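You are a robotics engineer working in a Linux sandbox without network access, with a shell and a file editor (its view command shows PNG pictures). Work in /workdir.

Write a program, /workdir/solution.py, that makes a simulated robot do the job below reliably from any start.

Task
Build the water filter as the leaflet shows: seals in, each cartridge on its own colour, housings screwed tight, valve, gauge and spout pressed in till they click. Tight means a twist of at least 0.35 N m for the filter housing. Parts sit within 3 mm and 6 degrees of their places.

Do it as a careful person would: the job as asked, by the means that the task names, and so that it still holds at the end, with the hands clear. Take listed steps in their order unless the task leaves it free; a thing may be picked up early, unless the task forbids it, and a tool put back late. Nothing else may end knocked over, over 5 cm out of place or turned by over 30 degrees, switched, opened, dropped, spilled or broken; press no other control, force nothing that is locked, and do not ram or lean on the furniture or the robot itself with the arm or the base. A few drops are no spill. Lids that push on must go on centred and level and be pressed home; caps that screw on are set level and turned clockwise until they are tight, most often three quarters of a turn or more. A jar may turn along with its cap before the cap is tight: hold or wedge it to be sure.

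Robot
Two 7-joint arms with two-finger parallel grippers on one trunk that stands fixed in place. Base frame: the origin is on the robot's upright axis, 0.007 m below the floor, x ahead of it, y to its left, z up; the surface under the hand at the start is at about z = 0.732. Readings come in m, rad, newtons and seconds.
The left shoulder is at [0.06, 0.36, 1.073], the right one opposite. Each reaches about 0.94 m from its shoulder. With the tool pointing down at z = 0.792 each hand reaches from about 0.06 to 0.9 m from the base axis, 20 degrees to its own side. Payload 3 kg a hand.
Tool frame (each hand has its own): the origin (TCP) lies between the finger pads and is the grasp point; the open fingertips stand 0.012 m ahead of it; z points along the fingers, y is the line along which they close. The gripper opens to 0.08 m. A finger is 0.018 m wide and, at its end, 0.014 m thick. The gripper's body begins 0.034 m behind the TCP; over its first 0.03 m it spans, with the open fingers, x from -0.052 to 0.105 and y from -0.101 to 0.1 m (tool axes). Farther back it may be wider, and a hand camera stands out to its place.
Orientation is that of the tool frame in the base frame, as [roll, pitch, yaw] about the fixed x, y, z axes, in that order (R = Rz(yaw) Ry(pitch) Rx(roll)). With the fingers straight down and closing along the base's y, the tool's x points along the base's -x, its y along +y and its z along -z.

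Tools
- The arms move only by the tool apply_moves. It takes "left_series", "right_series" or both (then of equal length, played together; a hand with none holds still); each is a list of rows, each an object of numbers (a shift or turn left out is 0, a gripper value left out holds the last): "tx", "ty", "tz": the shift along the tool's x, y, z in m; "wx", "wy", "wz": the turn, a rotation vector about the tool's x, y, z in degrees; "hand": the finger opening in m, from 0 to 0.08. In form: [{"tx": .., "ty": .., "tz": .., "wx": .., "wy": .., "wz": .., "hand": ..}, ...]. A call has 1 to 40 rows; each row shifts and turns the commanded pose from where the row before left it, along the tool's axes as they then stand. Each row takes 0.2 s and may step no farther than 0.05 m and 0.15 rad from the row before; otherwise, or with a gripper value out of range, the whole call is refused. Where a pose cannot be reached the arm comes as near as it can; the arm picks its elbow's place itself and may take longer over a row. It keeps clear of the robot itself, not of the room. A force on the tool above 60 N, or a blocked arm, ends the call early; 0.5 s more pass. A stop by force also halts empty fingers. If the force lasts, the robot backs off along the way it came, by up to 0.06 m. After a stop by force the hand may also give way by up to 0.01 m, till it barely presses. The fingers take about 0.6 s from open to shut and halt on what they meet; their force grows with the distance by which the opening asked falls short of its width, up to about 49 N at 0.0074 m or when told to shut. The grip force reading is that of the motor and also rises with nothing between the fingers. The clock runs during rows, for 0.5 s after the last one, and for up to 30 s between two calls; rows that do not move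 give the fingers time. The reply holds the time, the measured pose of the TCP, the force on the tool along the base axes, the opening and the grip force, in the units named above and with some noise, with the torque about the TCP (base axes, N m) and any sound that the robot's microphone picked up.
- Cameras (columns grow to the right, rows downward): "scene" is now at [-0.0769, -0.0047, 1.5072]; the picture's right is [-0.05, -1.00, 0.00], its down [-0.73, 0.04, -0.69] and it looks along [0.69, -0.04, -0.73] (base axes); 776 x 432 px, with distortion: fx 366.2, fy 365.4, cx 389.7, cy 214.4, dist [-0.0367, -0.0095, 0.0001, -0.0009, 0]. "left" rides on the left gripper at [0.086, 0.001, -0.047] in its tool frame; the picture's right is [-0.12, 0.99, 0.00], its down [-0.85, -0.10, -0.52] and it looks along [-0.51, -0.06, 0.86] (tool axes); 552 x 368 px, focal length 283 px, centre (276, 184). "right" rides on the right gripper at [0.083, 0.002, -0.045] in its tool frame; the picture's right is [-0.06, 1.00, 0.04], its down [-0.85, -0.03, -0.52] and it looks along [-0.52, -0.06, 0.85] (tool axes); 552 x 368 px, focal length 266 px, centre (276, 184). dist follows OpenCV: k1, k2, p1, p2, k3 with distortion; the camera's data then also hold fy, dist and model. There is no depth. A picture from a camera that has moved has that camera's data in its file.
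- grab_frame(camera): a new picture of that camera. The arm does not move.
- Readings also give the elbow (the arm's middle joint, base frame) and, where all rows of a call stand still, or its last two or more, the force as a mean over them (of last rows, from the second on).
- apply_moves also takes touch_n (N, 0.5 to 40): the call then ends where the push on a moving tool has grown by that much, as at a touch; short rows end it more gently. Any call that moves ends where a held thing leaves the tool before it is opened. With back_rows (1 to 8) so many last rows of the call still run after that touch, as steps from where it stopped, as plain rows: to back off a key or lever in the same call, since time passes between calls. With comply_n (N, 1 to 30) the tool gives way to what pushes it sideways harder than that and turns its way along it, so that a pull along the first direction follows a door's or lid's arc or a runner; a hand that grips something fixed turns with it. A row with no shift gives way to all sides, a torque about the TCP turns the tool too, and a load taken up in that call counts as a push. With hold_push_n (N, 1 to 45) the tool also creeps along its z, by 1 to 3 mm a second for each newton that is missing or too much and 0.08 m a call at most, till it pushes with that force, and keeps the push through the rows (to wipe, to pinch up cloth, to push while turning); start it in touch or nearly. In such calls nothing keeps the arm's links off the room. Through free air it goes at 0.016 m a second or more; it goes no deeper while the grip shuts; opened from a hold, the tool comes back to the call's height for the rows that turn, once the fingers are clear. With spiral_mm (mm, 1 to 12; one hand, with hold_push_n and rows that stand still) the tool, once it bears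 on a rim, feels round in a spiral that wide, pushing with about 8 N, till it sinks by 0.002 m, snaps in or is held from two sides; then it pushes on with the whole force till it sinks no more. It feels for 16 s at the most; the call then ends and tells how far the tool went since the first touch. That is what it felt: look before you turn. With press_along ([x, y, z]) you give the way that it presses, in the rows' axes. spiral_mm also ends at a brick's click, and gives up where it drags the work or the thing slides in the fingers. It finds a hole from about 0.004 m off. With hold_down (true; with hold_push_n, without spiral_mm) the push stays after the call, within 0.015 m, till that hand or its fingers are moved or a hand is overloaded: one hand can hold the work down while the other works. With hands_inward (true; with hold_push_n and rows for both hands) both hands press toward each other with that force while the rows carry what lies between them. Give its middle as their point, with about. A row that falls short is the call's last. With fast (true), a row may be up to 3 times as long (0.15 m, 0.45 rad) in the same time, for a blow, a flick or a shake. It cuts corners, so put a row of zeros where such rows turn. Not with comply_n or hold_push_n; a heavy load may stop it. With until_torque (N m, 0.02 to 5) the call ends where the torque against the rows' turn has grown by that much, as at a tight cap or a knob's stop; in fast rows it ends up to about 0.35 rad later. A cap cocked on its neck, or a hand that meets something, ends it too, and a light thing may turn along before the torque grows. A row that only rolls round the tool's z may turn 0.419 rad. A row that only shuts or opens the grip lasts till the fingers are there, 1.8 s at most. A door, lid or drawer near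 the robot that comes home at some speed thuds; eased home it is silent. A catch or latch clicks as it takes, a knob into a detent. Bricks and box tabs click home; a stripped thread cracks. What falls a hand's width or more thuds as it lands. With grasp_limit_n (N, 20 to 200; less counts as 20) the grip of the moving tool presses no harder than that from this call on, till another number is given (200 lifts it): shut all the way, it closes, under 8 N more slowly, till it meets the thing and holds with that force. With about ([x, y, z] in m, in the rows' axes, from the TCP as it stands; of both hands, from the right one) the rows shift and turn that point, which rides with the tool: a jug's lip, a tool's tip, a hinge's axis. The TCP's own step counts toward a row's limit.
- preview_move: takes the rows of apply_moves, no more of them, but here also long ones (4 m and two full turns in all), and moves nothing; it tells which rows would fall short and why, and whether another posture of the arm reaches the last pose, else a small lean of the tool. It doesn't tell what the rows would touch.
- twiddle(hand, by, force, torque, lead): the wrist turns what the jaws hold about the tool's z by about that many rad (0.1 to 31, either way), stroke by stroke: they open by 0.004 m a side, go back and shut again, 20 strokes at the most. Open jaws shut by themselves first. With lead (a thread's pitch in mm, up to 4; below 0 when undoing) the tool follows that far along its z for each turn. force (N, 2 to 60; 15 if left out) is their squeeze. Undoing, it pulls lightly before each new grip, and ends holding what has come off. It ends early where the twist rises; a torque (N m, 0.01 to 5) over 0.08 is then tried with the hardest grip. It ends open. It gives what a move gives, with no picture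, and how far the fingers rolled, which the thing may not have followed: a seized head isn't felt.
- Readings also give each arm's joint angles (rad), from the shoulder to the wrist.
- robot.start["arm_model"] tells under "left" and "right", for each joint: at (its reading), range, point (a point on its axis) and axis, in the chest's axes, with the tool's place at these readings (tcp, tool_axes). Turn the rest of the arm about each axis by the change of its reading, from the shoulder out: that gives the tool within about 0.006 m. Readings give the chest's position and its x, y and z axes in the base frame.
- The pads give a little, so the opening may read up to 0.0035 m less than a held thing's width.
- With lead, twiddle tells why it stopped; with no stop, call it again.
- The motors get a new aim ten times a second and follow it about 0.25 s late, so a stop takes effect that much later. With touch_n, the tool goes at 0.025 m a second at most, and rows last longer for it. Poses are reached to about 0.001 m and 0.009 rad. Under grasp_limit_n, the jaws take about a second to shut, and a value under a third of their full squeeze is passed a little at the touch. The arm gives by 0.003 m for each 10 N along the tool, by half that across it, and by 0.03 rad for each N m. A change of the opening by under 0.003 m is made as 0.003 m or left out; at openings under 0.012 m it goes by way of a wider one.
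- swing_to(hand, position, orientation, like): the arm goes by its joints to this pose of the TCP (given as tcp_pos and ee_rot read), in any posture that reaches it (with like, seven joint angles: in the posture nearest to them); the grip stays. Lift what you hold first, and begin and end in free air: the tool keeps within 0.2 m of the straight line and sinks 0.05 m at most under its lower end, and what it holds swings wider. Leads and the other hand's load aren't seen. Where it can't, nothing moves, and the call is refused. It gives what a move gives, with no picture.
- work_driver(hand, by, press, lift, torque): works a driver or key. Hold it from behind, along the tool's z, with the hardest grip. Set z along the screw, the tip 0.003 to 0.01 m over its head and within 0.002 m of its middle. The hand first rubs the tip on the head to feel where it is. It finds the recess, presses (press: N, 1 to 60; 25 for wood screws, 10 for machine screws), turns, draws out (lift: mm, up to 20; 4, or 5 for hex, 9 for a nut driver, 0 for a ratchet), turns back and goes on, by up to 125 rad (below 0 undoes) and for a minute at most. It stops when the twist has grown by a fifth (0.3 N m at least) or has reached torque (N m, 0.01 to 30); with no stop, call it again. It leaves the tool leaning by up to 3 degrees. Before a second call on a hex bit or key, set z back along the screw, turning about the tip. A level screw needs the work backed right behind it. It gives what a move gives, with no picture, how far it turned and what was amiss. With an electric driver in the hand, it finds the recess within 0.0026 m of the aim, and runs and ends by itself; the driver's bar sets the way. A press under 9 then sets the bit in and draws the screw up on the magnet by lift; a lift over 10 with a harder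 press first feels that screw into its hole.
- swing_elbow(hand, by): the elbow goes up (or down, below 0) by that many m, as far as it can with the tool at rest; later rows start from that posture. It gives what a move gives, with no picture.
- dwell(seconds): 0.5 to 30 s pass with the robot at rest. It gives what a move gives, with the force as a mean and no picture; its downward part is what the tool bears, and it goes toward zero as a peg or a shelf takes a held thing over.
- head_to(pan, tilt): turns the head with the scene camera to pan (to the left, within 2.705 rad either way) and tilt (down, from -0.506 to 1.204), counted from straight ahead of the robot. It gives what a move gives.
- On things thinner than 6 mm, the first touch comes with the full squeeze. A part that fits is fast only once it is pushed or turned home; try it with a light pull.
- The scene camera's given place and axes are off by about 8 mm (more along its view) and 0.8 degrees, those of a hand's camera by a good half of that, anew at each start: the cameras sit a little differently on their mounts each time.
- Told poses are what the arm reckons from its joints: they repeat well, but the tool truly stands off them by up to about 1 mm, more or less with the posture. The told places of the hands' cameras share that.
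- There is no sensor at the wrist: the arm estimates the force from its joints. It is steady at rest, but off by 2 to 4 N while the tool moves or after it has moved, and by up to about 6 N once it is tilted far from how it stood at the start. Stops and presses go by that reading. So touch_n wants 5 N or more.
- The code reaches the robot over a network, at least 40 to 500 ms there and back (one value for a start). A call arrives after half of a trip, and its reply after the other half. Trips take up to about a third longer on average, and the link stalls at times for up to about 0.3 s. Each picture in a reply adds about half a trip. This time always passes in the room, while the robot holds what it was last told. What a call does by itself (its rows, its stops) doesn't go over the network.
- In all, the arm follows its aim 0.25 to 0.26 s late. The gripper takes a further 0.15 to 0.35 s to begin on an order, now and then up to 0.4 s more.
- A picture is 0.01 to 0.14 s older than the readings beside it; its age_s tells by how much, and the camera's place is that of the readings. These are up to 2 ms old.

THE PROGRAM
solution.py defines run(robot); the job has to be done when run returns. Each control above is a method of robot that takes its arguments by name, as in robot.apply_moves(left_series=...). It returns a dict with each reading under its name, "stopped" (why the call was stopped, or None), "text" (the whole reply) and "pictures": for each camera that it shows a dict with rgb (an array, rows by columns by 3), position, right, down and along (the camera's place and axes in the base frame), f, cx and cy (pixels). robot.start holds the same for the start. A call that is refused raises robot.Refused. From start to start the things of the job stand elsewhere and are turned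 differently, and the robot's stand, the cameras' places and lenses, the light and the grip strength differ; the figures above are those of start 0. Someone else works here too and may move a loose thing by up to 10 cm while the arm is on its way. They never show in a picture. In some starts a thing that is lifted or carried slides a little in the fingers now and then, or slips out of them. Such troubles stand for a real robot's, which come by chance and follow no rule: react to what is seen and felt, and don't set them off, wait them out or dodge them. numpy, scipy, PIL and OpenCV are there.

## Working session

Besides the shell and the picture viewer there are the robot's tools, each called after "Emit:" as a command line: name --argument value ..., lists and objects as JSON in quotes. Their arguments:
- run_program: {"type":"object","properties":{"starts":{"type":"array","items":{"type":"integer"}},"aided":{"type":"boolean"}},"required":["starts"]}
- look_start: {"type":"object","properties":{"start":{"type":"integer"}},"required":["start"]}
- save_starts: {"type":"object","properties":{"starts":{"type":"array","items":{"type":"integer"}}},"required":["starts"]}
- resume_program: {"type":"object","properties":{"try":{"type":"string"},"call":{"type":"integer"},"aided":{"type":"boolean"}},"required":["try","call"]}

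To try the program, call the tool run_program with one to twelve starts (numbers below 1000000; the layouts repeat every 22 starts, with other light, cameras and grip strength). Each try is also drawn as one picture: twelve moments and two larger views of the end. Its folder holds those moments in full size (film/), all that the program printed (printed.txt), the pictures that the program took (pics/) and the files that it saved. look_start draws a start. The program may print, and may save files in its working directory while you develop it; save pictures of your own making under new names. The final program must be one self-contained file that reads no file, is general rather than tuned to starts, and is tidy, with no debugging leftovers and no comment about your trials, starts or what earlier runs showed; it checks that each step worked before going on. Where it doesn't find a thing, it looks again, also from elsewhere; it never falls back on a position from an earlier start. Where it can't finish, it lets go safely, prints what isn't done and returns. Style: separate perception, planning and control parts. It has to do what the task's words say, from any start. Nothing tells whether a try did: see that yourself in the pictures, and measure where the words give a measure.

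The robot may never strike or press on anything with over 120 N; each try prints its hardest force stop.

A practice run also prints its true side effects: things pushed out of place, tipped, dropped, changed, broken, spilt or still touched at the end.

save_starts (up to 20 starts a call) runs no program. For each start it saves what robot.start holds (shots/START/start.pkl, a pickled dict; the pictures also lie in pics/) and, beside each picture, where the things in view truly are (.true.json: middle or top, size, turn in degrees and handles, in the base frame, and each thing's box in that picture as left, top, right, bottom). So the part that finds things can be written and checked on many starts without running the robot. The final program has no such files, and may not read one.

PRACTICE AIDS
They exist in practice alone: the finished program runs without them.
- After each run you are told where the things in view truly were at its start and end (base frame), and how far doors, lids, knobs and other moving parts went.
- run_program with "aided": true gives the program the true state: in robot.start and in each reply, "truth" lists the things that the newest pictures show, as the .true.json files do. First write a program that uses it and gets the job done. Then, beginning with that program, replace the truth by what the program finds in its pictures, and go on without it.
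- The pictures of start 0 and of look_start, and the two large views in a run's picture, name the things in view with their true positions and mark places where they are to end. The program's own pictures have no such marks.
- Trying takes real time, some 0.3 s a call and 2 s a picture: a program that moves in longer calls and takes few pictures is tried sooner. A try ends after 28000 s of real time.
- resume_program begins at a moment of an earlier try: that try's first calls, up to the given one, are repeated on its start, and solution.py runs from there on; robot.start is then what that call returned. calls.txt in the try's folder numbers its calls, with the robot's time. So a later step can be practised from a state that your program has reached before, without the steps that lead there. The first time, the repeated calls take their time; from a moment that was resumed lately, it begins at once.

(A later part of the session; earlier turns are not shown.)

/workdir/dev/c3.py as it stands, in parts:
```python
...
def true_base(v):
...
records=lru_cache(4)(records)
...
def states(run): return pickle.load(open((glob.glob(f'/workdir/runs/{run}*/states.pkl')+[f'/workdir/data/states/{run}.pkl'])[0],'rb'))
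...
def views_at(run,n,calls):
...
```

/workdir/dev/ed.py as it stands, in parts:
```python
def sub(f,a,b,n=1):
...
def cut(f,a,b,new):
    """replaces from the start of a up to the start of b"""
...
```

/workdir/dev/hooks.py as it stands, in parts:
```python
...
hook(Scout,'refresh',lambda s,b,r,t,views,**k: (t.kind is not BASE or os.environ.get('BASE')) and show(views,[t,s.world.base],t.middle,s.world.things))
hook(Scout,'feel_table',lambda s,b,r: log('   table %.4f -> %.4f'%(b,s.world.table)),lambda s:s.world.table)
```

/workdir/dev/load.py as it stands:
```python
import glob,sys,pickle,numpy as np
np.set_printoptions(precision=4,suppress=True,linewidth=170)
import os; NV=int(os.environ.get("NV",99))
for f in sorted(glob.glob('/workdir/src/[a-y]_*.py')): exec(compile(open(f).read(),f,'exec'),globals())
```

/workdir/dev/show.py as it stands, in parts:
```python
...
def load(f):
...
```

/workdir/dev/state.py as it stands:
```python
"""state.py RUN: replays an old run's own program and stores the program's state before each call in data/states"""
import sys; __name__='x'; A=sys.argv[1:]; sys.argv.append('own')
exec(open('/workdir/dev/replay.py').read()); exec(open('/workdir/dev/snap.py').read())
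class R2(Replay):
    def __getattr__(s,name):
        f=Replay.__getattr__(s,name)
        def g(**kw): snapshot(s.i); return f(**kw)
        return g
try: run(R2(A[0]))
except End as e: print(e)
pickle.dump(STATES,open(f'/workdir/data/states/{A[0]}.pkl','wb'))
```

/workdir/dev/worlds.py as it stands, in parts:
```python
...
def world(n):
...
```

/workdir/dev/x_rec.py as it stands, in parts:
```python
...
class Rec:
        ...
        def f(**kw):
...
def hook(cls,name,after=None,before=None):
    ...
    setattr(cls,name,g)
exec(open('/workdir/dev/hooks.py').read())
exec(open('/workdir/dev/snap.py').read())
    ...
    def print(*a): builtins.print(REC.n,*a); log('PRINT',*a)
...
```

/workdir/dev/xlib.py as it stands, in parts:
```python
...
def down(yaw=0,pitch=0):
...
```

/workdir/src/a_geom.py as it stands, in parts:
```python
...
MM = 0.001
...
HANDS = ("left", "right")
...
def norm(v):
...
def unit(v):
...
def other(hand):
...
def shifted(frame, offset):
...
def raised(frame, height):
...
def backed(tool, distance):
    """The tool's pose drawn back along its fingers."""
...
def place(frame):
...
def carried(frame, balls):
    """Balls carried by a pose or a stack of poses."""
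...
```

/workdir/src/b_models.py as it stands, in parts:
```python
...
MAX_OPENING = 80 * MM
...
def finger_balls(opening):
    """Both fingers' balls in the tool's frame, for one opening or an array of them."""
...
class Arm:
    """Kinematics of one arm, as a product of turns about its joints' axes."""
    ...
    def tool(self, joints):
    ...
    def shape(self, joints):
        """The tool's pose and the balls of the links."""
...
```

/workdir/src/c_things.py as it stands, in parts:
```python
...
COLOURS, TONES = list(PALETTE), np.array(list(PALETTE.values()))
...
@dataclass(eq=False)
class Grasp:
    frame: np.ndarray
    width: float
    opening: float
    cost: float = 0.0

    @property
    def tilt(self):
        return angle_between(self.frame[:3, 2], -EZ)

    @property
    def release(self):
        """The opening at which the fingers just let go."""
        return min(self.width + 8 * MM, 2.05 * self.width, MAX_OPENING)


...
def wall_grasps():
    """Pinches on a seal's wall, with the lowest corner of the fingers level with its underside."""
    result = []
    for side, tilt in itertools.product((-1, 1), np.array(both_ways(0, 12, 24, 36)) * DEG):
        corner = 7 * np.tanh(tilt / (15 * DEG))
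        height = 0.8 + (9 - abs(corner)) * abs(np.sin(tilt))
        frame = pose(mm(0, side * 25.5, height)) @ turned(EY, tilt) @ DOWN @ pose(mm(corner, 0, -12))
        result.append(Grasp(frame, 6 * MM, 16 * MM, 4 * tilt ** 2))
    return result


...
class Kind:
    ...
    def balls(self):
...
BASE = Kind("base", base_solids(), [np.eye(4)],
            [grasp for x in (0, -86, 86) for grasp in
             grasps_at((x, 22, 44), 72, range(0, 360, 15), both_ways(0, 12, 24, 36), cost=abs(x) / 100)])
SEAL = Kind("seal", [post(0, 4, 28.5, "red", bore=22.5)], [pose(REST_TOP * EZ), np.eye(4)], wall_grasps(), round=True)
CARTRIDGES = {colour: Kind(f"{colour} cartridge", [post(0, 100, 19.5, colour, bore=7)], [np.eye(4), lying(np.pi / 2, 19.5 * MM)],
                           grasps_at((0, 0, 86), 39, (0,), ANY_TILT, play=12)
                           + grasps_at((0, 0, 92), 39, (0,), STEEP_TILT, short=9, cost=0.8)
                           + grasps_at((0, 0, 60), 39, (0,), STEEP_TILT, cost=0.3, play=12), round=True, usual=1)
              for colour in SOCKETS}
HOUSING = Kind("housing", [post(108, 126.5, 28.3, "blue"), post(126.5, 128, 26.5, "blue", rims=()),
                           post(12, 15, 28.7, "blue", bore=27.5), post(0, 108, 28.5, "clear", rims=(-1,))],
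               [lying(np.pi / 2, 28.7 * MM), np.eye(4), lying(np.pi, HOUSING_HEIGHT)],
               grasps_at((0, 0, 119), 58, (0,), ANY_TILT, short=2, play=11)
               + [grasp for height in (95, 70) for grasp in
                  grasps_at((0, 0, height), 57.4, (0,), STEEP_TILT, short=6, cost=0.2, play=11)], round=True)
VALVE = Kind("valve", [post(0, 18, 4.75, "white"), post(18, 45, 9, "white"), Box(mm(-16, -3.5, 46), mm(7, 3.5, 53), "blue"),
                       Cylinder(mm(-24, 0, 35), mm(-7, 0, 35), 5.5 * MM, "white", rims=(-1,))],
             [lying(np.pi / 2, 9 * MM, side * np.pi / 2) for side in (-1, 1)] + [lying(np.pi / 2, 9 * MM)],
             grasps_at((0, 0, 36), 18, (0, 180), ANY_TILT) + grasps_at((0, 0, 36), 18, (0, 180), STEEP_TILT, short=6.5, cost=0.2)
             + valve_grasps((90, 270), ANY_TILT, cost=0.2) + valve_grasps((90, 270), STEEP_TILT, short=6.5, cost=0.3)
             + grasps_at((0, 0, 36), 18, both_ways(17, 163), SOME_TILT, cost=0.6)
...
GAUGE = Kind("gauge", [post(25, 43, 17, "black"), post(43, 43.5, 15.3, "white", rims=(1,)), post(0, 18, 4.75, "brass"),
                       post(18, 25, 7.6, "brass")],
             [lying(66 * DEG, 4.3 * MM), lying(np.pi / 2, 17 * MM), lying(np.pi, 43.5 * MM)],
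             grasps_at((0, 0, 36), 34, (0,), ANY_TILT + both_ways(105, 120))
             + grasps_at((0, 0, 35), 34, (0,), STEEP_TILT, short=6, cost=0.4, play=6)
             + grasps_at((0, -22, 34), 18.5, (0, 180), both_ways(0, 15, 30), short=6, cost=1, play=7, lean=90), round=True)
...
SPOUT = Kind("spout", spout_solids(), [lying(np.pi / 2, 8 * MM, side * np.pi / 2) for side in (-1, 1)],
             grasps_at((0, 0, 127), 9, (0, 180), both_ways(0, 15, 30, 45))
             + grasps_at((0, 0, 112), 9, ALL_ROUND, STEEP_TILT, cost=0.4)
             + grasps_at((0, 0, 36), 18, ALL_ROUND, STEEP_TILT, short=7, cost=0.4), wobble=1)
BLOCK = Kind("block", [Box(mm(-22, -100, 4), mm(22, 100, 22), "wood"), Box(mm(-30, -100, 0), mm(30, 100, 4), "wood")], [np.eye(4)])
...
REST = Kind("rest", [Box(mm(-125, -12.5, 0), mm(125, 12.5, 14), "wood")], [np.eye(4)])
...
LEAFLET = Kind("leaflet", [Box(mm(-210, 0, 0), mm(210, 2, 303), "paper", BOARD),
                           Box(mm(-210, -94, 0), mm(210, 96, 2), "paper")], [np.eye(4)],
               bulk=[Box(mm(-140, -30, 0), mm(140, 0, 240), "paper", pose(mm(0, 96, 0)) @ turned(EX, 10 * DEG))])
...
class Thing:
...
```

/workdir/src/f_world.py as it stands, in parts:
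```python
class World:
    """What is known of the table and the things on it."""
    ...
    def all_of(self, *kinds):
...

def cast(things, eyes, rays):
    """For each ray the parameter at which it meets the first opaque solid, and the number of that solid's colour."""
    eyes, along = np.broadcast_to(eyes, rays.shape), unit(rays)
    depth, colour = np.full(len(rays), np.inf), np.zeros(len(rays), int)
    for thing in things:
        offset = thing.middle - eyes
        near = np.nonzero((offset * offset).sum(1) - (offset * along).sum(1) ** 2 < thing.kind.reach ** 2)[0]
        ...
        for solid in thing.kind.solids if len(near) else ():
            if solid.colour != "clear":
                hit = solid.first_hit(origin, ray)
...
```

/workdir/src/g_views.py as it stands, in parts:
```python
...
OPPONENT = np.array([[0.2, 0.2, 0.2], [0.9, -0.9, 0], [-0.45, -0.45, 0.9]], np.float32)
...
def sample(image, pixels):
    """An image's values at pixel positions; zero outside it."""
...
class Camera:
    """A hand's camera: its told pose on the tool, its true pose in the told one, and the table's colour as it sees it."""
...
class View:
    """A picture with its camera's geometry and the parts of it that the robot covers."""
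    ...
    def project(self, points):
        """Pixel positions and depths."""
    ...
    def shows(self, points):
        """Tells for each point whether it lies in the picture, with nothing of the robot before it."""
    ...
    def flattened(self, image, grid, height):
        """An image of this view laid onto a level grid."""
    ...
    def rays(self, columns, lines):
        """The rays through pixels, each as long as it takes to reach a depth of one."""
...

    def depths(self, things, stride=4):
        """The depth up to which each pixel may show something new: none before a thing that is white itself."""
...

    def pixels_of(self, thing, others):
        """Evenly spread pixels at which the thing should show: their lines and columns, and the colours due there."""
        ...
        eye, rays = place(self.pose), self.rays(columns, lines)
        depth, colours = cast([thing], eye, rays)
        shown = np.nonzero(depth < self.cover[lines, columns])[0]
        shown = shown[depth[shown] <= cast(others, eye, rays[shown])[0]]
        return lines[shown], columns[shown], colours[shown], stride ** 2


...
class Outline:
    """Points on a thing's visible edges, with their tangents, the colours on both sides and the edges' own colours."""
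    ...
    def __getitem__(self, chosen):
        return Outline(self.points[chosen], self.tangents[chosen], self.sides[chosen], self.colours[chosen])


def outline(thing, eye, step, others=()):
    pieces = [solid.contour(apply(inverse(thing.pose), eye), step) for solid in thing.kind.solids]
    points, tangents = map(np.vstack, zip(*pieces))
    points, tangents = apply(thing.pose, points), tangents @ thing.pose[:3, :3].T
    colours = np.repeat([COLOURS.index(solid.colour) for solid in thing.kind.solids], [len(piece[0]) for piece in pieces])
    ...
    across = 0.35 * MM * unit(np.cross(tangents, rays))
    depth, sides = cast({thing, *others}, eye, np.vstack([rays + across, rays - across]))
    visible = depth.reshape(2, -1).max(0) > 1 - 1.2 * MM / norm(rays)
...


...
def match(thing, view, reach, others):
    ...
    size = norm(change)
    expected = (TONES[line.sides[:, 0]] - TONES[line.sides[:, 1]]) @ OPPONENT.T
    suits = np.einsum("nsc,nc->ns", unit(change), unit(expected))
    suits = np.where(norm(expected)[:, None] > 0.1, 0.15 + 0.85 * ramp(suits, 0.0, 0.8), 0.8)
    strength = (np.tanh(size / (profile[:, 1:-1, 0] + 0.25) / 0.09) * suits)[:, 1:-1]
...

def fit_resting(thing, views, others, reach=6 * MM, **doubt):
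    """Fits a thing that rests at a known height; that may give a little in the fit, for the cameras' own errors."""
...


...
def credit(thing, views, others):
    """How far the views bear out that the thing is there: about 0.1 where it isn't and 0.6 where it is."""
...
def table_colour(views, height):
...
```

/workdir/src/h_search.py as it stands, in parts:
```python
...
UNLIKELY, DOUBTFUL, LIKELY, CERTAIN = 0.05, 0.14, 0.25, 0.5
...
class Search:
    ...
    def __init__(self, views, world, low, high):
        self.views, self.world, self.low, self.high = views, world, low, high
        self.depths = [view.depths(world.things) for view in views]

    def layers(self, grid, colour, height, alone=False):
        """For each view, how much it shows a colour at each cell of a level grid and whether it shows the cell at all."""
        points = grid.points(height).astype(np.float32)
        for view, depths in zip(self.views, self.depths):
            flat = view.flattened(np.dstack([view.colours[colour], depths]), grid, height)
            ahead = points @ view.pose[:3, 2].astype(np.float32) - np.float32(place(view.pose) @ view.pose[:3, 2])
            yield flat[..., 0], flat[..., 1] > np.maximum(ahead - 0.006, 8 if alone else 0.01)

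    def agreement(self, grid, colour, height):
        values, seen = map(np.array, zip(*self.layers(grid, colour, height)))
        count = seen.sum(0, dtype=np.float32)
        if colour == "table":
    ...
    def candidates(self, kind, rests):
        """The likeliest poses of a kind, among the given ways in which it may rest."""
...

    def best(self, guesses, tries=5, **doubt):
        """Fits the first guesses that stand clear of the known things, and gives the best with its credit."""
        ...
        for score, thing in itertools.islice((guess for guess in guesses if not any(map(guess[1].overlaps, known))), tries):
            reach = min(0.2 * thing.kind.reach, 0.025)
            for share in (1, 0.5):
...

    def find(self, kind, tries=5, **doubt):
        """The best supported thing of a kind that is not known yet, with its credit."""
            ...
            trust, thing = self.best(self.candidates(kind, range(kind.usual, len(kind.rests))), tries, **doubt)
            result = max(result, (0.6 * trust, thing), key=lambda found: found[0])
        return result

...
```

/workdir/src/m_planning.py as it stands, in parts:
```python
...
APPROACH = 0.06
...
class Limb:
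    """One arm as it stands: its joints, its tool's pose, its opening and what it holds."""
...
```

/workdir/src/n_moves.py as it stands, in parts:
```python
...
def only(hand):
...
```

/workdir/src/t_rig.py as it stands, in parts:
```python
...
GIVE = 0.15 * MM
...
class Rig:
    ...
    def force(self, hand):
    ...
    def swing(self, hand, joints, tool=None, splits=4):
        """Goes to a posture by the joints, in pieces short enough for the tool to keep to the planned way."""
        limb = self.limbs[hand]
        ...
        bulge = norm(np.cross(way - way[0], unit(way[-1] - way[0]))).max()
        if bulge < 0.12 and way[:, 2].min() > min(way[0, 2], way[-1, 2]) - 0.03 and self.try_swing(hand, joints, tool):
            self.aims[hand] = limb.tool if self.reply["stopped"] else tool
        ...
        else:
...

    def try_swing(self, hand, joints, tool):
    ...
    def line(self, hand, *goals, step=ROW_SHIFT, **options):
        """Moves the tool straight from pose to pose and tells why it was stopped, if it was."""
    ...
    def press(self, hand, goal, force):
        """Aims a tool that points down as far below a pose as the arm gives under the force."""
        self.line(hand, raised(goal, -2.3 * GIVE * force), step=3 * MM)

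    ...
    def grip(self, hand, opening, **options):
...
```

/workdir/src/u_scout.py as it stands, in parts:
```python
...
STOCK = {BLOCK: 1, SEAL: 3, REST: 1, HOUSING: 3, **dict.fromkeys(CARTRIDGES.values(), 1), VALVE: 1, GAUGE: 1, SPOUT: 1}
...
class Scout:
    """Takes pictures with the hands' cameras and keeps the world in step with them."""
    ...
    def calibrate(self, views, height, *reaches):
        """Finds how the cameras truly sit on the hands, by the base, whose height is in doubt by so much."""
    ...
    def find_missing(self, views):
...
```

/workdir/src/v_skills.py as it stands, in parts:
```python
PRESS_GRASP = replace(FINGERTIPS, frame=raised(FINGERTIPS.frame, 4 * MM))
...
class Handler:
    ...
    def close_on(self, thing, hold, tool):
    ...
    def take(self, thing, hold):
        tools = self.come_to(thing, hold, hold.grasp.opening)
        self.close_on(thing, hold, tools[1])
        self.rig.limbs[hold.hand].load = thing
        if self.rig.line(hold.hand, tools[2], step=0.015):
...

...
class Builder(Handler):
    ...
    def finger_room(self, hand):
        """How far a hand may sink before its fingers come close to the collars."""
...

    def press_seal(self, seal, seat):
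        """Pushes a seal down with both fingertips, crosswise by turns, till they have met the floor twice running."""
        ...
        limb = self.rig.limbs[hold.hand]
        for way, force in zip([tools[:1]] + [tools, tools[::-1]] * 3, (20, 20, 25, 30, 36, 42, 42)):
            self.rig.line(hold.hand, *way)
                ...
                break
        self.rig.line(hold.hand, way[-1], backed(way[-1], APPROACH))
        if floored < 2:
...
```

View /workdir/dev/a.png

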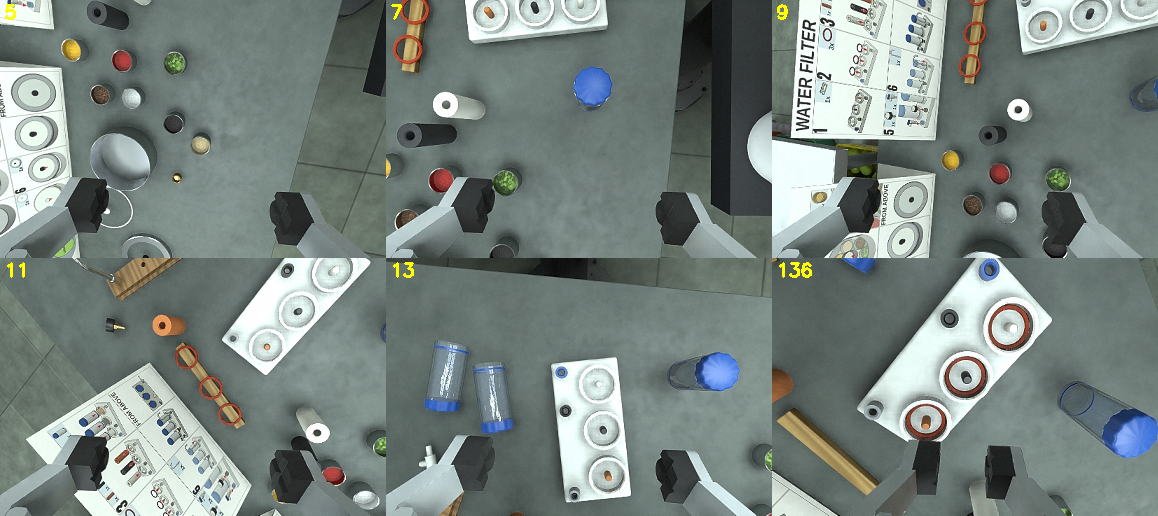

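```bash
cd /workdir/dev && cat ed.py && python - <<'E'
from ed import *
sub('t','''        """Goes to a posture by the joints, in pieces short enough for the tool to keep to the planned way."""''','''        """Goes to a posture by the joints, in pieces short enough for the hand and its load to keep to the planned way."""''')
sub('t','''        if bulge < 0.12 and way[:, 2].min() > min(way[0, 2], way[-1, 2]) - 0.03 and self.try_swing(hand, joints, tool):''',
'''        dip, most = min(way[0, 2], way[-1, 2]) - way[:, 2].min(), 0.95 if limb.load else np.inf
        if bulge < 0.12 and dip < 0.03 and np.abs(joints - limb.joints).max() < most and self.try_swing(hand, joints, tool):''')
sub('t','''        """Aims a tool that points down as far below a pose as the arm gives under the force."""
        self.line(hand, raised(goal, -2.3 * GIVE * force), step=3 * MM)''','''        """Pushes a tool that points down towards a pose with about the given force."""
        self.line(hand, raised(goal, -2.3 * GIVE * force), step=2.5 * MM, touch_n=force)''')
sub('v','''        self.close_on(thing, hold, tools[1])
        self.rig.limbs[hold.hand].load = thing''','''        self.close_on(thing, hold, raised(tools[1], -hold.grasp.sink))
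        self.rig.limbs[hold.hand].load = thing''')
sub('c','''class Grasp:
    frame: np.ndarray
    width: float
    opening: float
    cost: float = 0.0
''','''class Grasp:
    """The tool's pose on a thing. To take a flat thing it aims lower by the sink, so that the fingertips touch down."""
    frame: np.ndarray
    width: float
    opening: float
    cost: float = 0.0
    sink: float = 0.0
''')
sub('c',"6 * MM, 16 * MM, 4 * tilt ** 2))","6 * MM, 16 * MM, 8 * tilt ** 2, 1.8 * MM))")
cut('v','''        for way, force in zip([tools[:1]]''','''        self.rig.line(hold.hand, way[-1], backed(way[-1], APPROACH))''','''        for way, force in zip([tools[:1]] + [tools, tools[::-1]] * 3, (20, 20, 25, 30, 35, 40, 40)):
            self.rig.line(hold.hand, *way)
            bottom = raised(way[-1], seat.home - top)
            self.rig.press(hold.hand, bottom, force)
            short = limb.tool[2, 3] - bottom[2, 3]
            floored = floored + 1 if short < 2 * MM else 0
            if floored == 2:
                break
            if short > 8 * MM:
                self.centre_seal(hold.hand, way[-1])
''')
sub('v','''    def press_seal(''','''    def centre_seal(self, hand, above):
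        """Closes the fingers to a seal's width just over its collar, which pushes it off the rim."""
        self.rig.line(hand, above)
        self.rig.grip(hand, MAX_OPENING)
        self.rig.line(hand, raised(above, 1 * MM - self.finger_room(hand)), step=3 * MM)
        self.rig.grip(hand, 58 * MM)
        self.rig.grip(hand, 64 * MM)
        self.rig.line(hand, above)
        self.rig.grip(hand, PRESS_GRASP.opening)

    def press_seal(''')
E
sed -n '/def press_seal/,/does not go down/p' ../src/v_skills.py; cat /tmp/s1.txt /tmp/s2.txt | cut -c1-100; ls ../data/states
```

```text
def sub(f,a,b,n=1):
    import glob
    f=glob.glob('/workdir/src/'+f+'_*.py')[0] if len(f)==1 else f
    s=open(f).read(); assert s.count(a)>=1,(f,a); assert n==0 or s.count(a)==n,(f,a,s.count(a)); open(f,'w').write(s.replace(a,b))
def cut(f,a,b,new):
    """replaces from the start of a up to the start of b"""
    import glob
    f=glob.glob('/workdir/src/'+f+'_*.py')[0] if len(f)==1 else f
    s=open(f).read(); assert s.count(a)==1,(f,a,s.count(a)); i=s.index(a); j=s.index(b,i+1) if b else len(s); open(f,'w').write(s[:i]+new+s[j:])
    def press_seal(self, seal, seat):
        """Pushes a seal down with both fingertips, crosswise by turns, till they have met the floor twice running."""
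        top, floored = seat.mouth + 3 * MM, 0
        self.put_home(seal, seat, top)
        hold, _ = self.tactician.stroke(seal, np.pi / 2, [PRESS_GRASP])
        tools = self.come_to(self.world.base, hold, PRESS_GRASP.opening)[1:-1]
        limb = self.rig.limbs[hold.hand]
        for way, force in zip([tools[:1]] + [tools, tools[::-1]] * 3, (20, 20, 25, 30, 35, 40, 40)):
            self.rig.line(hold.hand, *way)
            bottom = raised(way[-1], seat.home - top)
            self.rig.press(hold.hand, bottom, force)
            short = limb.tool[2, 3] - bottom[2, 3]
            floored = floored + 1 if short < 2 * MM else 0
            if floored == 2:
                break
            if short > 8 * MM:
                self.centre_seal(hold.hand, way[-1])
        self.rig.line(hold.hand, way[-1], backed(way[-1], APPROACH))
        if floored < 2:
            raise Failure("the seal does not go down")
659 The water filter is built.
659 real 139 cpu 136
Traceback (most recent call last):
  File "/workdir/dev/state.py", line 3, in <module>
    exec(open('/workdir/dev/replay.py').read()); exec(open('/workdir/dev/snap.py').read())
    ~~~~^^^^^^^^^^^^^^^^^^^^^^^^^^^^^^^^^^^^^^^
  File "<string>", line 4, in <module>
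  File "own", line 2414, in <module>
  File "<string>", line 29, in <module>
  File "own", line 2404, in hook
AttributeError: type object 'Scout' has no attribute 'feel_table'
033_start25.pkl
```

```bash
cd /workdir/dev && export OMP_NUM_THREADS=1; python - <<'E'
from ed import *
sub('v','''        self.rig.grip(hand, MAX_OPENING)
        self.rig.line(hand, raised(above, 1 * MM - self.finger_room(hand)), step=3 * MM)''','''        self.rig.grip(hand, 76 * MM)
        self.rig.line(hand, raised(above, -1 * MM - self.finger_room(hand)), step=3 * MM)''')
sub('v','(20, 20, 25, 30, 35, 40, 40)','(25, 25, 32, 40, 40, 40, 40)')
sub('hooks.py',"hook(Scout,'feel_table'","if hasattr(Scout,'feel_table'): hook(Scout,'feel_table'")
E
cd ..; python dev/state.py 032_start24 2>&1 | tail -2; cat /tmp/s1.txt | cut -c1-100; ls data/states; python /tmp/t4.py
```

```text
664 The water filter is built.
664 real 154 cpu 152
133 black cartridge: no black cartridge can be seen
165 black cartridge: the black cartridge is not where it was
370 housing over the white cartridge: the base is not where it was
412 housing over the white cartridge: the base is not where it was
453 housing over the white cartridge: the base is not where it was
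594 valve: the right arm was stopped on its way: stopped (right hand): the force on the tool passed 
675 valve: the fingers met something on their way to the valve
709 valve: no valve can be seen
737 valve: no valve can be seen
765 valve: no valve can be seen
765 Stopped: the valve could not be fitted.
766 Not done: valve, gauge, spout.
766 real 329 cpu 328
032_start24.pkl
033_start23.pkl
033_start25.pkl
0.21 [ 262.5 -480.   766.5] like 0.68 False
0.12 [255.  -95.  766.5] like 0.43 False
0.12 [ 257.5 -370.   766.5] like 0.42 False
0.12 [705.  340.  766.5] like 0.49 False
0.12 [257.5 -50.  766.5] like 0.56 False
0.12 [250.   32.5 766.5] like 0.74 False
0.12 [ 257.5 -340.   766.5] like 0.34 False
0.11 [1032.5  405.   766.5] like 0.82 False
0.11 [535.  105.  766.5] like 0.08 True
0.11 [257.5 167.5 766.5] like 0.70 False
0.09 [527.5  80.  766.5] like 0.04 True
0.09 [720.  567.5 766.5] like 0.59 False
0.08 [262.5 217.5 766.5] like 0.62 False
0.07 [ 252.5 -547.5  766.5] like 0.66 False
0.07 [ 377.5 -500.   766.5] like 0.81 False
0.07 [ 257.5 -242.5  766.5] like 0.25 False
0.06 [ 732.5 -587.5  766.5] like 0.39 False
0.06 [267.5 340.  766.5] like 0.50 False
0.06 [277.5 435.  766.5] like 0.57 False
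0.06 [267.5 380.  766.5] like 0.60 False
0.5979199159932276 0.27186504521617644
on_top 0.8337357
[0.32 0.85]
[0.42 0.84][ WARN:0@2.027] global loadsave.cpp:1063 imwrite_ Unsupported depth image for selected encoder is fallbacked to CV_8U.
```

View /workdir/dev/a.png

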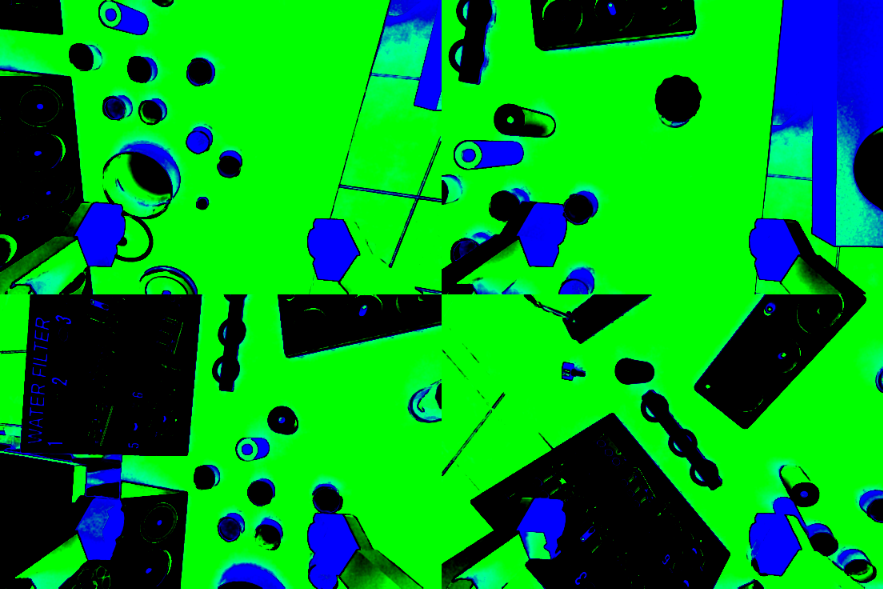

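```bash
cd /workdir && ls runs | tr '\n' ' '; echo; ls runs/017_start3; head -c 1500 dev/c1.py; echo; head -c 1200 dev/worlds.py; ls data; nproc; free -g | head -2
```

```text
002_start1 004_start0 005_start0 006_start11 007_start18 008_start18 009_start18 010_start18 011_start18 012_start18 013_start18 015_start0 015_start7 016_start19 016_start7 017_start0 017_start1 017_start10 017_start2 017_start3 017_start4 017_start5 017_start6 017_start8 017_start9 018_start11 018_start12 018_start13 018_start14 018_start15 018_start16 018_start17 018_start18 018_start20 018_start21 019_start18 020_start18 021_start18 022_start18 023_start18 024_start18 025_start18 026_start18 027_start18 028_start18 029_start18 030_start18 031_start0 031_start4 032_start22 032_start23 032_start24 033_start22 033_start23 033_start25 033_start26 
calls.txt
film.png
printed.txt
solution.py
survey.pkl
from load import *
S={}
rng=np.random.default_rng(0)
for n in range(22):
    d=pickle.load(open(f'../data/s{n}.pkl','rb'))
    tz=[t for t in d['truth'] if 'base' in t['name']][0]['foot_top_z'][0]
    X,Y=np.meshgrid(np.arange(.42,.85,.01),np.arange(-.4,.35,.01)); G=np.stack([X,Y,X*0+tz],-1).reshape(-1,3)
    def samp(p,P,img):
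        q=(P-p['position'])@np.array([p['right'],p['down'],p['along']]).T; u=(p['f']*q[:,:2]/q[:,2:]+[276,184]).astype(int)
        ok=(u[:,0]>0)&(u[:,0]<552)&(u[:,1]>0)&(u[:,1]<240); return img[u[ok,1],u[ok,0]]
    for h in HANDS:
        vs=[p for c,p,l in d['views'] if c==h]
        g=np.median([np.median(samp(p,G,p['rgb']),0) for p in vs],0)
        for p in vs:
            im=cv2.GaussianBlur(p['rgb'].astype(np.float32),(0,0),.7)/g
            l=np.log(im+.08); F=np.stack([np.log(im.mean(2)+.02),l[...,0]-l[...,1],l[...,2]-l[...,1]],-1)
            X2,Y2=np.meshgrid(np.arange(.45,.85,.002),np.arange(-.4,.3,.002))
            S.setdefault('all',[]).append(samp(p,np.stack([X2,Y2,X2*0+tz],-1).reshape(-1,3),np.concatenate([F,im],2)))
A=np.vstack(S['all']); print(A.shape)
def hist(x,y,xr,yr):
    N=520; i=((x-xr[0])/(xr[1]-xr[0])*N/2).astype(int); j=((yr[1]-y)/(yr[1]-yr[0])*N/2).astype(int); ok=(i>=0)&(i<N/2)&(j>=0)&(j<N/2)
    C=np.zeros((N//2,N//2)); np.add.at(C,(j[ok],i[ok]),1); im=cv2.applyColorMap(np.clip(np.log1p(C)*36,0,255).astype(np.uint8),cv2.COLORMAP_TURBO); im=cv2.resize(im,(N,N),interpolation=0)
    for v in np.arange(-2,2,.5):
        c=in
from vis import *
KINDS={k.name:k for k in [BASE,SEAL,HOUSING,VALVE,GAUGE,SPOUT,BLOCK,REST,LEAFLET,*CARTRIDGES.values()]}
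def world(n):
    d=pickle.load(open(f'/workdir/data/w{n}.pkl','rb')); w=World(d['table']); w.things=[Thing(KINDS[k],p) for k,p in d['things']]
    w.clutter=Clutter(Grid((.22,-.95),(1.2,.95),.005),{}); w.clutter.gaps=d['gaps']
    limbs={h:Limb(Arm(d['start'],h),np.array(d['start'][h+'_joint angles']),None,.08) for h in HANDS}
    P=Planner(w,limbs); w.mark_extent()
    for h,l in limbs.items(): l.joints=P.rest_posture(h); l.tool=l.arm.tool(l.joints)
    return w,P
if __name__=='__main__':
  for n in map(int,sys.argv[1:]):
    d,cams,views=survey(n); w=World(.727); lo,hi=(.22,-.95),(1.2,.95)
    s,base=Search(views,w,lo,hi).find(BASE,2,height=12)
    for r in (15,5): fit([on_table(base,15,8,12,.2)]+[Unknown(cams[h],3,.3) for h in HANDS],views,[],r*MM)
    w.table=base.pose[2,3]; w.things.append(base)
    for kind in (LEAFLET,BLOCK,SEAL,SEAL,SEAL,REST,HOUSING,HOUSING,HOUSING,*CARTRIDGES.values(),VALVE,GAUGE,SPOUT,LEAFLET):
        S=Search(views,w,*((lo,hi) if kind is LEAFLET else ((.25,-.72),(1.05,.65))))
        if kind is SPOUT: s,t=S.best([(1,Thing(SPOUT,w.as0.pkl
s1.pkl
s10.pkl
s11.pkl
s12.pkl
s13.pkl
s14.pkl
s15.pkl
s16.pkl
s17.pkl
s18.pkl
s19.pkl
s2.pkl
s20.pkl
s21.pkl
s3.pkl
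s4.pkl
s5.pkl
s6.pkl
s7.pkl
s8.pkl
s9.pkl
states
w0.pkl
w1.pkl
w10.pkl
w11.pkl
w12.pkl
w13.pkl
w14.pkl
w15.pkl
w16.pkl
w17.pkl
w18.pkl
w19.pkl
w2.pkl
w20.pkl
w21.pkl
w3.pkl
w4.pkl
w5.pkl
w6.pkl
w7.pkl
w8.pkl
w9.pkl
2
               total        used        free      shared  buff/cache   available
Mem:               3           0           3           0           0           3
```

```bash
cd /workdir && cat dev/vis.py dev/load.py | head -30; python - <<'E'
import pickle
d=pickle.load(open('/workdir/data/s11.pkl','rb')); print(d.keys(),len(d['views'])); print([(t['name'],t.get('centre')) for t in d['truth']][:30])
E
cat dev/q1.py
```

```text
from load import *
import time
def survey(n):
    d=pickle.load(open(f'/workdir/data/s{n}.pkl','rb')); arms={h:Arm(d['start'],h) for h in HANDS}
    cams={h:Camera(d['mounts'][h]) for h in HANDS}; views=[]
    for c,p,l in d['views'][1:]:
        L={h:Limb(arms[h],*l[h]) for h in HANDS}
        views.append(View(p,cams[c],np.vstack([carried(L[c].tool,finger_balls(L[c].opening)),L[other(c)].balls()])))
    G=Grid((.42,-.4),(.85,.35),.01).points(.73).reshape(-1,3)
    for c in cams.values():
        px=[v.rgb[tuple(v.project(G[v.shows(G)])[0].astype(int).T[::-1])] for v in views if v.camera is c]; c.grey=np.median(np.vstack(px),0)
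    return d,cams,views
def draw(v,things,sc=1,crop=None,others=None):
    im=cv2.resize(np.clip(v.rgb/v.camera.grey*95,0,255).astype(np.uint8)[...,::-1],None,fx=sc,fy=sc,interpolation=cv2.INTER_CUBIC)
    for t in things:
        l=outline(t,place(v.pose),max(.002,5/sc*norm(t.middle-place(v.pose))/v.focal),others or things); l=l[v.shows(l.points)]
        for p in (v.project(l.points)[0]+.5)*sc-.5:
            x,y=int(round(p[0])),int(round(p[1])); im[y:y+1+(sc>1),x:x+1+(sc>1)]=(0,255,0)
    if crop is not None:
        c=((v.project(crop[0])[0]+.5)*sc).astype(int); r=crop[1]; im=np.pad(im,((r,r),(r,r),(0,0))); c=np.clip(c,0,[552*sc-1,368*sc-1]).astype(int); im=im[c[1]:c[1]+2*r,c[0]:c[0]+2*r]
    return cv2.resize(im,(552*sc,368*sc)) if crop is None else im
def sheet(ims,f,nc=3):
    ims=list(ims)
    while len(ims)%nc: ims.append(ims[0]*0)
    cv2.imwrite(f,np.vstack([np.hstack(ims[i:i+nc]) for i in range(0,len(ims),nc)]))
NAMES={'base':BASE,'red seal':SEAL,'white sed':CARTRIDGES['white'],'black carb':CARTRIDGES['black'],'orange min':CARTRIDGES['orange'],'housing':HOUSING,'valve':VALVE,'gauge':GAUGE,'spout':SPOUT,'block':BLOCK,'rest':REST,'leaflet':LEAFLET}
def truths(d,kind): return [t for t in d['truth'] for k,v in NAMES.items() if v is kind and k in t['name']]
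import glob,sys,pickle,numpy as np
np.set_printoptions(precision=4,suppress=True,linewidth=170)
import os; NV=int(os.environ.get("NV",99))
dict_keys(['start', 'views', 'truth', 'mounts']) 9
[('filter base', [0.531, 0.077, 0.742]), ('red seal', [0.753, 0.214, 0.733]), ('white sediment cartridge', [0.799, 0.107, 0.767]), ('red seal', [0.732, 0.138, 0.733]), ('black carbon cartridge', [0.71, -0.115, 0.767]), ('red seal', [0.713, 0.048, 0.733]), ('orange mineral cartridge', [0.725, 0.329, 0.767]), ('filter housing', [0.508, -0.11, 0.746]), ('filter housing', [0.526, 0.294, 0.781]), ('filter housing', [0.868, -0.174, 0.746]), ('inlet valve', [0.523, -0.047, 0.725]), ('pressure gauge', [0.772, -0.191, 0.73]), ('swan neck spout', [0.682, -0.29, 0.8]), ('chilli cup', [0.655, 0.453, 0.734]), ('turmeric cup', [0.715, 0.403, 0.734]), ('cardamom cup', [0.549, 0.466, 0.734]), ('seal rest', [0.733, 0.132, 0.724]), ('leaflet', [0.935, 0.142, 0.85]), ('fittings block', [0.643, -0.224, 0.728])]
from worlds import *
for n in map(int,sys.argv[1:]):
    w,P=world(n); T=Tactician(P); out=[]; t0=time.time(); done=[]
    def drag(handle,W,*a):
      out.append('%.3f'%T.stretch(w.base.pose,W))
      for _ in range(2):
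        h=T.drag(handle,W,*a)
        if h: 
          f=h.tools[-2]@inverse(h.tools[1])@w.base.pose; g=gap(f,w.base.pose); w.base.pose=f; w.follow_base(); out.append('DRAG %.0f/%.0f c%.1f ->%.3f'%(g[0]*1e3,g[1]/DEG,h.cost,T.stretch(f,W)))
    drag(w.base,SOCKET_WRISTS,.77,.795)
    for seat in SEATS:
        if seat.kind is VALVE: drag(done[6],PORT_WRISTS,.73,.78)
        ts=[t for t in w.all_of(seat.kind) if t not in done]
        for t in sorted(ts,key=lambda t:-T.taking(t).costs.min()) if seat.kind is HOUSING else ts:
            h,D=T.pick(t,seat,0)
            if h: break
        s=f"{seat.kind.name[:2]}:"+(f"{h.hand[0]}{np.degrees(h.grasp.tilt):.0f}/{(D or h).cost:.1f}" if h else f"X")+'D'*bool(D)
        t.pose=seat.frame(w.base,seat.home); done.append(t); w.mount(t)
        if t.kind is HOUSING:
            try: h,ang=T.stroke(t,-4.3,[g for g in t.kind.grasps if g.tilt<.01]); s+=f"[{-ang:.1f}/{h.cost:.1f}]" if h.cost>1.1 else ''
            except Failure: s+='[X]'
        if t.kind in FITTINGS or t.kind is HOUSING or not h or h.cost>1.5: out.append(s)
    print(n,' '.join(out),'t%.0f'%(time.time()-t0),flush=True)
```

```bash
cd /workdir/dev && export OMP_NUM_THREADS=1; cat > b1.py <<'E'
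"""b1.py cases...: find_missing on recorded surveys (n = old survey, RUN = a full run's first views)"""
exec(open('/workdir/dev/c3.py').read())
_logf=open('/tmp/b1.log','a'); A=[a for a in A]
NAMES={'red seal':SEAL,'white sed':CARTRIDGES['white'],'black carb':CARTRIDGES['black'],'orange min':CARTRIDGES['orange'],'housing':HOUSING,'valve':VALVE,'gauge':GAUGE,'spout':SPOUT,'block':BLOCK,'rest':REST}
def case(a):
    if a.isdigit():
        d=pickle.load(open(f'/workdir/data/s{a}.pkl','rb')); arms={h:Arm(d['start'],h) for h in HANDS}; cams={h:Camera(d['mounts'][h]) for h in HANDS}; V=[]
        for c,p,l in d['views'][1:]:
            L={h:Limb(arms[h],*l[h]) for h in HANDS}; V.append(View(p,cams[c],np.vstack([carried(L[c].tool,finger_balls(L[c].opening)),L[other(c)].balls()])))
        for c in cams.values(): c.grey=table_colour([v for v in V if v.camera is c],.73)
        sc=Scout.__new__(Scout); sc.cameras=cams; V[0].truth=d['truth']; f=true_base(V[0]); sc.world=w=World(f[2,3]); w.things=[Thing(BASE,f)]
        return sc,sc.calibrate(V,1,8,4,3),d['truth']
    R=records(a); n=next(n for n,s in states(a).items() if len(s['things'])>5 and sum(r[0]=='grab_frame' for r in R[:n+1])>=16 and R[n+1][0]=='grab_frame')
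    b,V=views_at(a,n,range(1,n+1)); b.world.things=[b.world.base]; T={}
    for v in V:
        for t in v.truth:
            if 'centre' in t: T[t['name'],tuple(np.round(t['centre'],2))]=t
    return b.scout,V,list(T.values())
if __name__=='x' and A:
  for a in A:
    sc,V,T=case(a); t0=time.time(); sc.find_missing(V); w=sc.world; out=[]; dt=time.time()-t0
    for nm,k in NAMES.items():
        ts=[t['centre'] for t in T if nm in t['name']]; got=w.all_of(k)
        if len(got)<STOCK[k]: out.append('MISSING '+nm)
        for g in got:
            e=min([norm((g.middle-c)[:2]) for c in ts],default=-1); c=credit(g,V,w.things)
            if e>.012 or c<.25 or 'black' in nm: out.append('%s%s %.2f'%(nm[:5],' WRONG %.0f'%(e*1e3) if e>.012 else '?'*(e<0),c))
    print(a,'t%.0f'%dt,len(w.all_of(LEAFLET)),'; '.join(out),flush=True)
E
cd ..; cp -r src /tmp/src_old; (python dev/b1.py 0 1 2 3 4 5 6 7 8 9 10 033_start23 033_start25 > /tmp/o1.txt 2>&1 &); python dev/b1.py 11 12 13 14 15 16 17 18 19 20 21 032_start24 > /tmp/o2.txt 2>&1; sleep 30; cat /tmp/o1.txt /tmp/o2.txt
```

```text
Traceback (most recent call last):
  File "/workdir/dev/b1.py", line 27, in <module>
    if e>.012 or c<.25 or 'black' in nm: out.append('%s%s %.2f'%(nm[:5],' WRONG %.0f'%(e*1e3) if e>.012 else '?'*(e<0),c))
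                                                                                                             ~~~^^~~~~
TypeError: can't multiply sequence by non-int of type 'numpy.bool'
Traceback (most recent call last):
  File "/workdir/dev/b1.py", line 27, in <module>
    if e>.012 or c<.25 or 'black' in nm: out.append('%s%s %.2f'%(nm[:5],' WRONG %.0f'%(e*1e3) if e>.012 else '?'*(e<0),c))
                                                                                                             ~~~^^~~~~
TypeError: can't multiply sequence by non-int of type 'numpy.bool'
```

```bash
cd /workdir && export OMP_NUM_THREADS=1; sed -i "s/'?'\*(e<0)/'?'*int(e<0)/" dev/b1.py; cat > dev/b1.sh <<'E'
export OMP_NUM_THREADS=1; cd /workdir
python dev/b1.py 0 1 2 3 4 5 6 7 8 9 033_start23 033_start25 033_start22 > /tmp/o1.txt 2>&1 &
python dev/b1.py 10 11 12 13 14 15 16 17 18 19 20 21 032_start24 033_start26 > /tmp/o2.txt 2>&1; wait; cat /tmp/o1.txt /tmp/o2.txt
E
bash dev/b1.sh
```

```text
0 t23 2 black 0.90; spout 0.23
1 t27 2 black 0.67
2 t27 2 black 0.69; housi 0.24
3 t26 2 black 0.79; spout 0.25
4 t25 2 black 0.67; gauge 0.22
5 t28 2 white WRONG 240 0.38; black 0.67; housi 0.24; spout 0.24
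6 t27 2 black 0.77; MISSING housing; spout 0.18
7 t30 2 black 0.86
8 t27 2 black 0.82
9 t24 2 black 0.75; spout 0.20
033_start23 t43 2 MISSING black carb
033_start25 t42 2 black 0.75; spout 0.22
033_start22 t32 2 black 0.82; spout 0.19
10 t28 2 black 0.75
11 t29 2 black 0.61; spout 0.23
12 t29 2 black 0.64; spout 0.19
13 t33 2 black 0.83; housi 0.22; spout 0.23
14 t26 2 white 0.19; black 0.53
15 t26 2 black 0.75
16 t22 2 black 0.76
17 t27 1 black 0.80; spout 0.24
18 t34 2 black 0.61; housi 0.24; housi 0.21; gauge 0.19; spout 0.17
19 t27 2 black 0.61; spout 0.21; rest WRONG 21 0.50
20 t24 1 black 0.81
21 t23 2 black 0.83; housi 0.22; rest WRONG 24 0.50
032_start24 t42 2 white 0.20; black 0.76
Traceback (most recent call last):
  File "/workdir/dev/b1.py", line 21, in <module>
    sc,V,T=case(a); t0=time.time(); sc.find_missing(V); w=sc.world; out=[]; dt=time.time()-t0
           ~~~~^^^
  File "/workdir/dev/b1.py", line 13, in case
    R=records(a); n=next(n for n,s in states(a).items() if len(s['things'])>5 and sum(r[0]=='grab_frame' for r in R[:n+1])>=16 and R[n+1][0]=='grab_frame')
                                      ~~~~~~^^^
  File "<string>", line 22, in states
FileNotFoundError: [Errno 2] No such file or directory: '/workdir/data/states/033_start26.pkl'
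```

```bash
cd /workdir/dev && export OMP_NUM_THREADS=1; python - <<'E'
from ed import *
sub('f','''def cast(things, eyes, rays):
    """For each ray the parameter at which it meets the first opaque solid, and the number of that solid's colour."""''','''def cast(things, eyes, rays, through=None):
    """For each ray the parameter at which it meets the first solid, and the number of that solid's colour.

    The rays pass through the clear parts of one thing only.
    """''')
sub('f','''            if solid.colour != "clear":''','''            if solid.colour != "clear" or thing is not through:''')
cut('g','''    def depths(self, things, stride=4):''','''    def pixels_of''','''    def scene(self, things, stride=4):
        """For each pixel the depth of the known thing that it shows, and the number of that thing's colour."""
        lines, columns = np.mgrid[:self.rgb.shape[0]:stride, :self.rgb.shape[1]:stride] + (stride - 1) / 2
        depth, colours = (values.reshape(lines.shape).repeat(stride, 0).repeat(stride, 1)[:self.rgb.shape[0], :self.rgb.shape[1]]
                          for values in cast(things, place(self.pose), self.rays(columns, lines)))
        return np.minimum(depth, self.cover).astype(np.float32), colours.astype(np.uint8)

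''')
sub('g','cast([thing], eye, rays)','cast([thing], eye, rays, thing)')
sub('g','cast(others, eye, rays[shown])','cast(others, eye, rays[shown], thing)')
sub('g','np.vstack([rays + across, rays - across]))','np.vstack([rays + across, rays - across]), thing)')
sub('g','''def fit_resting(''','''def slide(thing, views, others, step, counts):
    """Shifts a thing by up to so many steps along each axis, to where its outline best parts the colours; tells how well."""
    shifts = step * (np.indices(2 * np.array(counts) + 1).reshape(3, -1, 1).T[0] - counts)[:, None]
    met, shown = np.zeros((2, len(shifts)))
    for view in views:
        if view.shows(thing.middle):
            eye = place(view.pose)
            line = outline(thing, eye, thing.kind.reach / 8, others)
            line = line[line.sides[:, 0] != line.sides[:, 1]]
            if len(line.points):
                across = max(0.8 * step, norm(thing.middle - eye) / view.focal) * unit(np.cross(line.tangents, line.points - eye))
                one, two = (sample(view.tone, view.project(line.points + side * across + shifts)[0]) for side in (1, -1))
                change = np.einsum("snc,nc->sn", one - two, unit(line.changes)) / (one[..., 0] + two[..., 0] + 0.5)
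                seen = view.shows(line.points + shifts)
                met, shown = met + (np.tanh(change / 0.07) * seen).sum(1), shown + seen.sum(1)
    scores = met / (shown + 60)
    thing.pose = shifted(thing.pose, shifts[scores.argmax(), 0])
    return max(scores.max(), 0)


def fit_resting(''')
sub('g','''        return Outline(self.points[chosen], self.tangents[chosen], self.sides[chosen], self.colours[chosen])
''','''        return Outline(self.points[chosen], self.tangents[chosen], self.sides[chosen], self.colours[chosen])

    @property
    def changes(self):
        """How the tone should change across each edge."""
        return (TONES[self.sides[:, 0]] - TONES[self.sides[:, 1]]) @ OPPONENT.T
''')
sub('g','''    expected = (TONES[line.sides[:, 0]] - TONES[line.sides[:, 1]]) @ OPPONENT.T
    suits = np.einsum("nsc,nc->ns", unit(change), unit(expected))
    suits = np.where(norm(expected)[:, None] > 0.1''','''    suits = np.einsum("nsc,nc->ns", unit(change), unit(line.changes))
    suits = np.where(norm(line.changes)[:, None] > 0.1''')
sub('h','self.depths = [view.depths(world.things) for view in views]','self.scenes = [view.scene(world.things) for view in views]')
cut('h','''        """For each view, how much it shows a colour at each cell''','''            ahead = ''','''        """For each view, how much it shows a colour at each cell of a level grid and whether it shows the cell at all.

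        Nothing shows before a known thing that may look the same.
        """
        points = grid.points(height).astype(np.float32)
        distinct = ~np.isin(COLOURS, ("paper", colour, "white" if colour in ("table", "paper", "metal") else ""))
        distinct[COLOURS.index("table")] = True
        for view, (depths, behind) in zip(self.views, self.scenes):
            flat = view.flattened(np.dstack([view.colours[colour], depths * distinct[behind]]), grid, height)
''')
cut('h','''    def best(self, guesses''','''            reach = min(0.2''','''    def sift(self, guesses):
        """Of the first guesses those that stand clear of the known things, each slid into place, the best first."""
        known = self.world.things
        free = itertools.islice((guess for guess in guesses if not any(map(guess[1].overlaps, known))), 20)
        found = [(np.sqrt(score) * slide(thing, self.views, known, thing.kind.reach / 20, (8, 8, 0)), thing) for score, thing in free]
        return sorted(found, key=lambda guess: -guess[0])

    def best(self, guesses, **doubt):
        """Fits the first guesses, and gives the best with its credit."""
        known, best = self.world.things, (0.0, 0.0, None)
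        for score, thing in guesses[:5]:
''')
cut('h','''    def find(self, kind''','''            result = max(''','''    def find(self, kind):
        """The best supported resting thing of a kind that is not known yet, with its credit."""
        result = self.best(self.sift(self.candidates(kind, range(min(kind.usual, len(kind.rests))))))
        if result[0] < LIKELY and len(kind.rests) > kind.usual:
            trust, thing = self.best(self.sift(self.candidates(kind, range(kind.usual, len(kind.rests)))))
''')
E
cd ..; cat /tmp/s1.txt | tail -3; bash dev/b1.sh
```

```text
412 Stopped: the seal at the orange spigot could not be fitted.
415 Not done: seal at the orange spigot, black cartridge, white cartridge, orange cartridge, housing over the black cartridge, housing over the white cartridge, housing over the orange cartridge, valve, gauge, spout.
415 real 434 cpu 298
0 t18 2 black 0.90; spout 0.23
1 t20 1 black 0.67
2 t20 2 black 0.69; housi 0.24
3 t18 2 black 0.79; spout 0.25
4 t20 2 black 0.67; gauge 0.22
5 t21 1 white WRONG 240 0.34; black 0.67; housi 0.23; spout 0.24
6 t19 2 black 0.77; MISSING housing; spout 0.19
7 t20 2 black 0.86
8 t20 1 black 0.82
9 t20 1 black 0.75; spout 0.20
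033_start23 t31 1 black 0.73
033_start25 t32 1 black 0.75; spout 0.22
033_start22 t29 1 black 0.82; spout 0.19
10 t21 1 black 0.77
11 t21 2 black 0.61; spout 0.23
12 t22 1 black 0.64; spout 0.19
13 t22 1 black 0.83; housi 0.22; spout 0.23
14 t19 2 white WRONG 306 0.46; black 0.51
15 t19 2 black 0.75
16 t19 1 black 0.76
17 t21 2 black 0.80; spout 0.24
18 t25 2 black 0.61; housi 0.24; housi 0.21; gauge 0.19; spout 0.17
19 t19 2 black 0.61; spout 0.21
20 t20 1 black 0.81
21 t20 2 black 0.83; housi 0.22
032_start24 t34 1 white 0.20; black 0.76
033_start26 t33 1 black 0.78; spout 0.21
```

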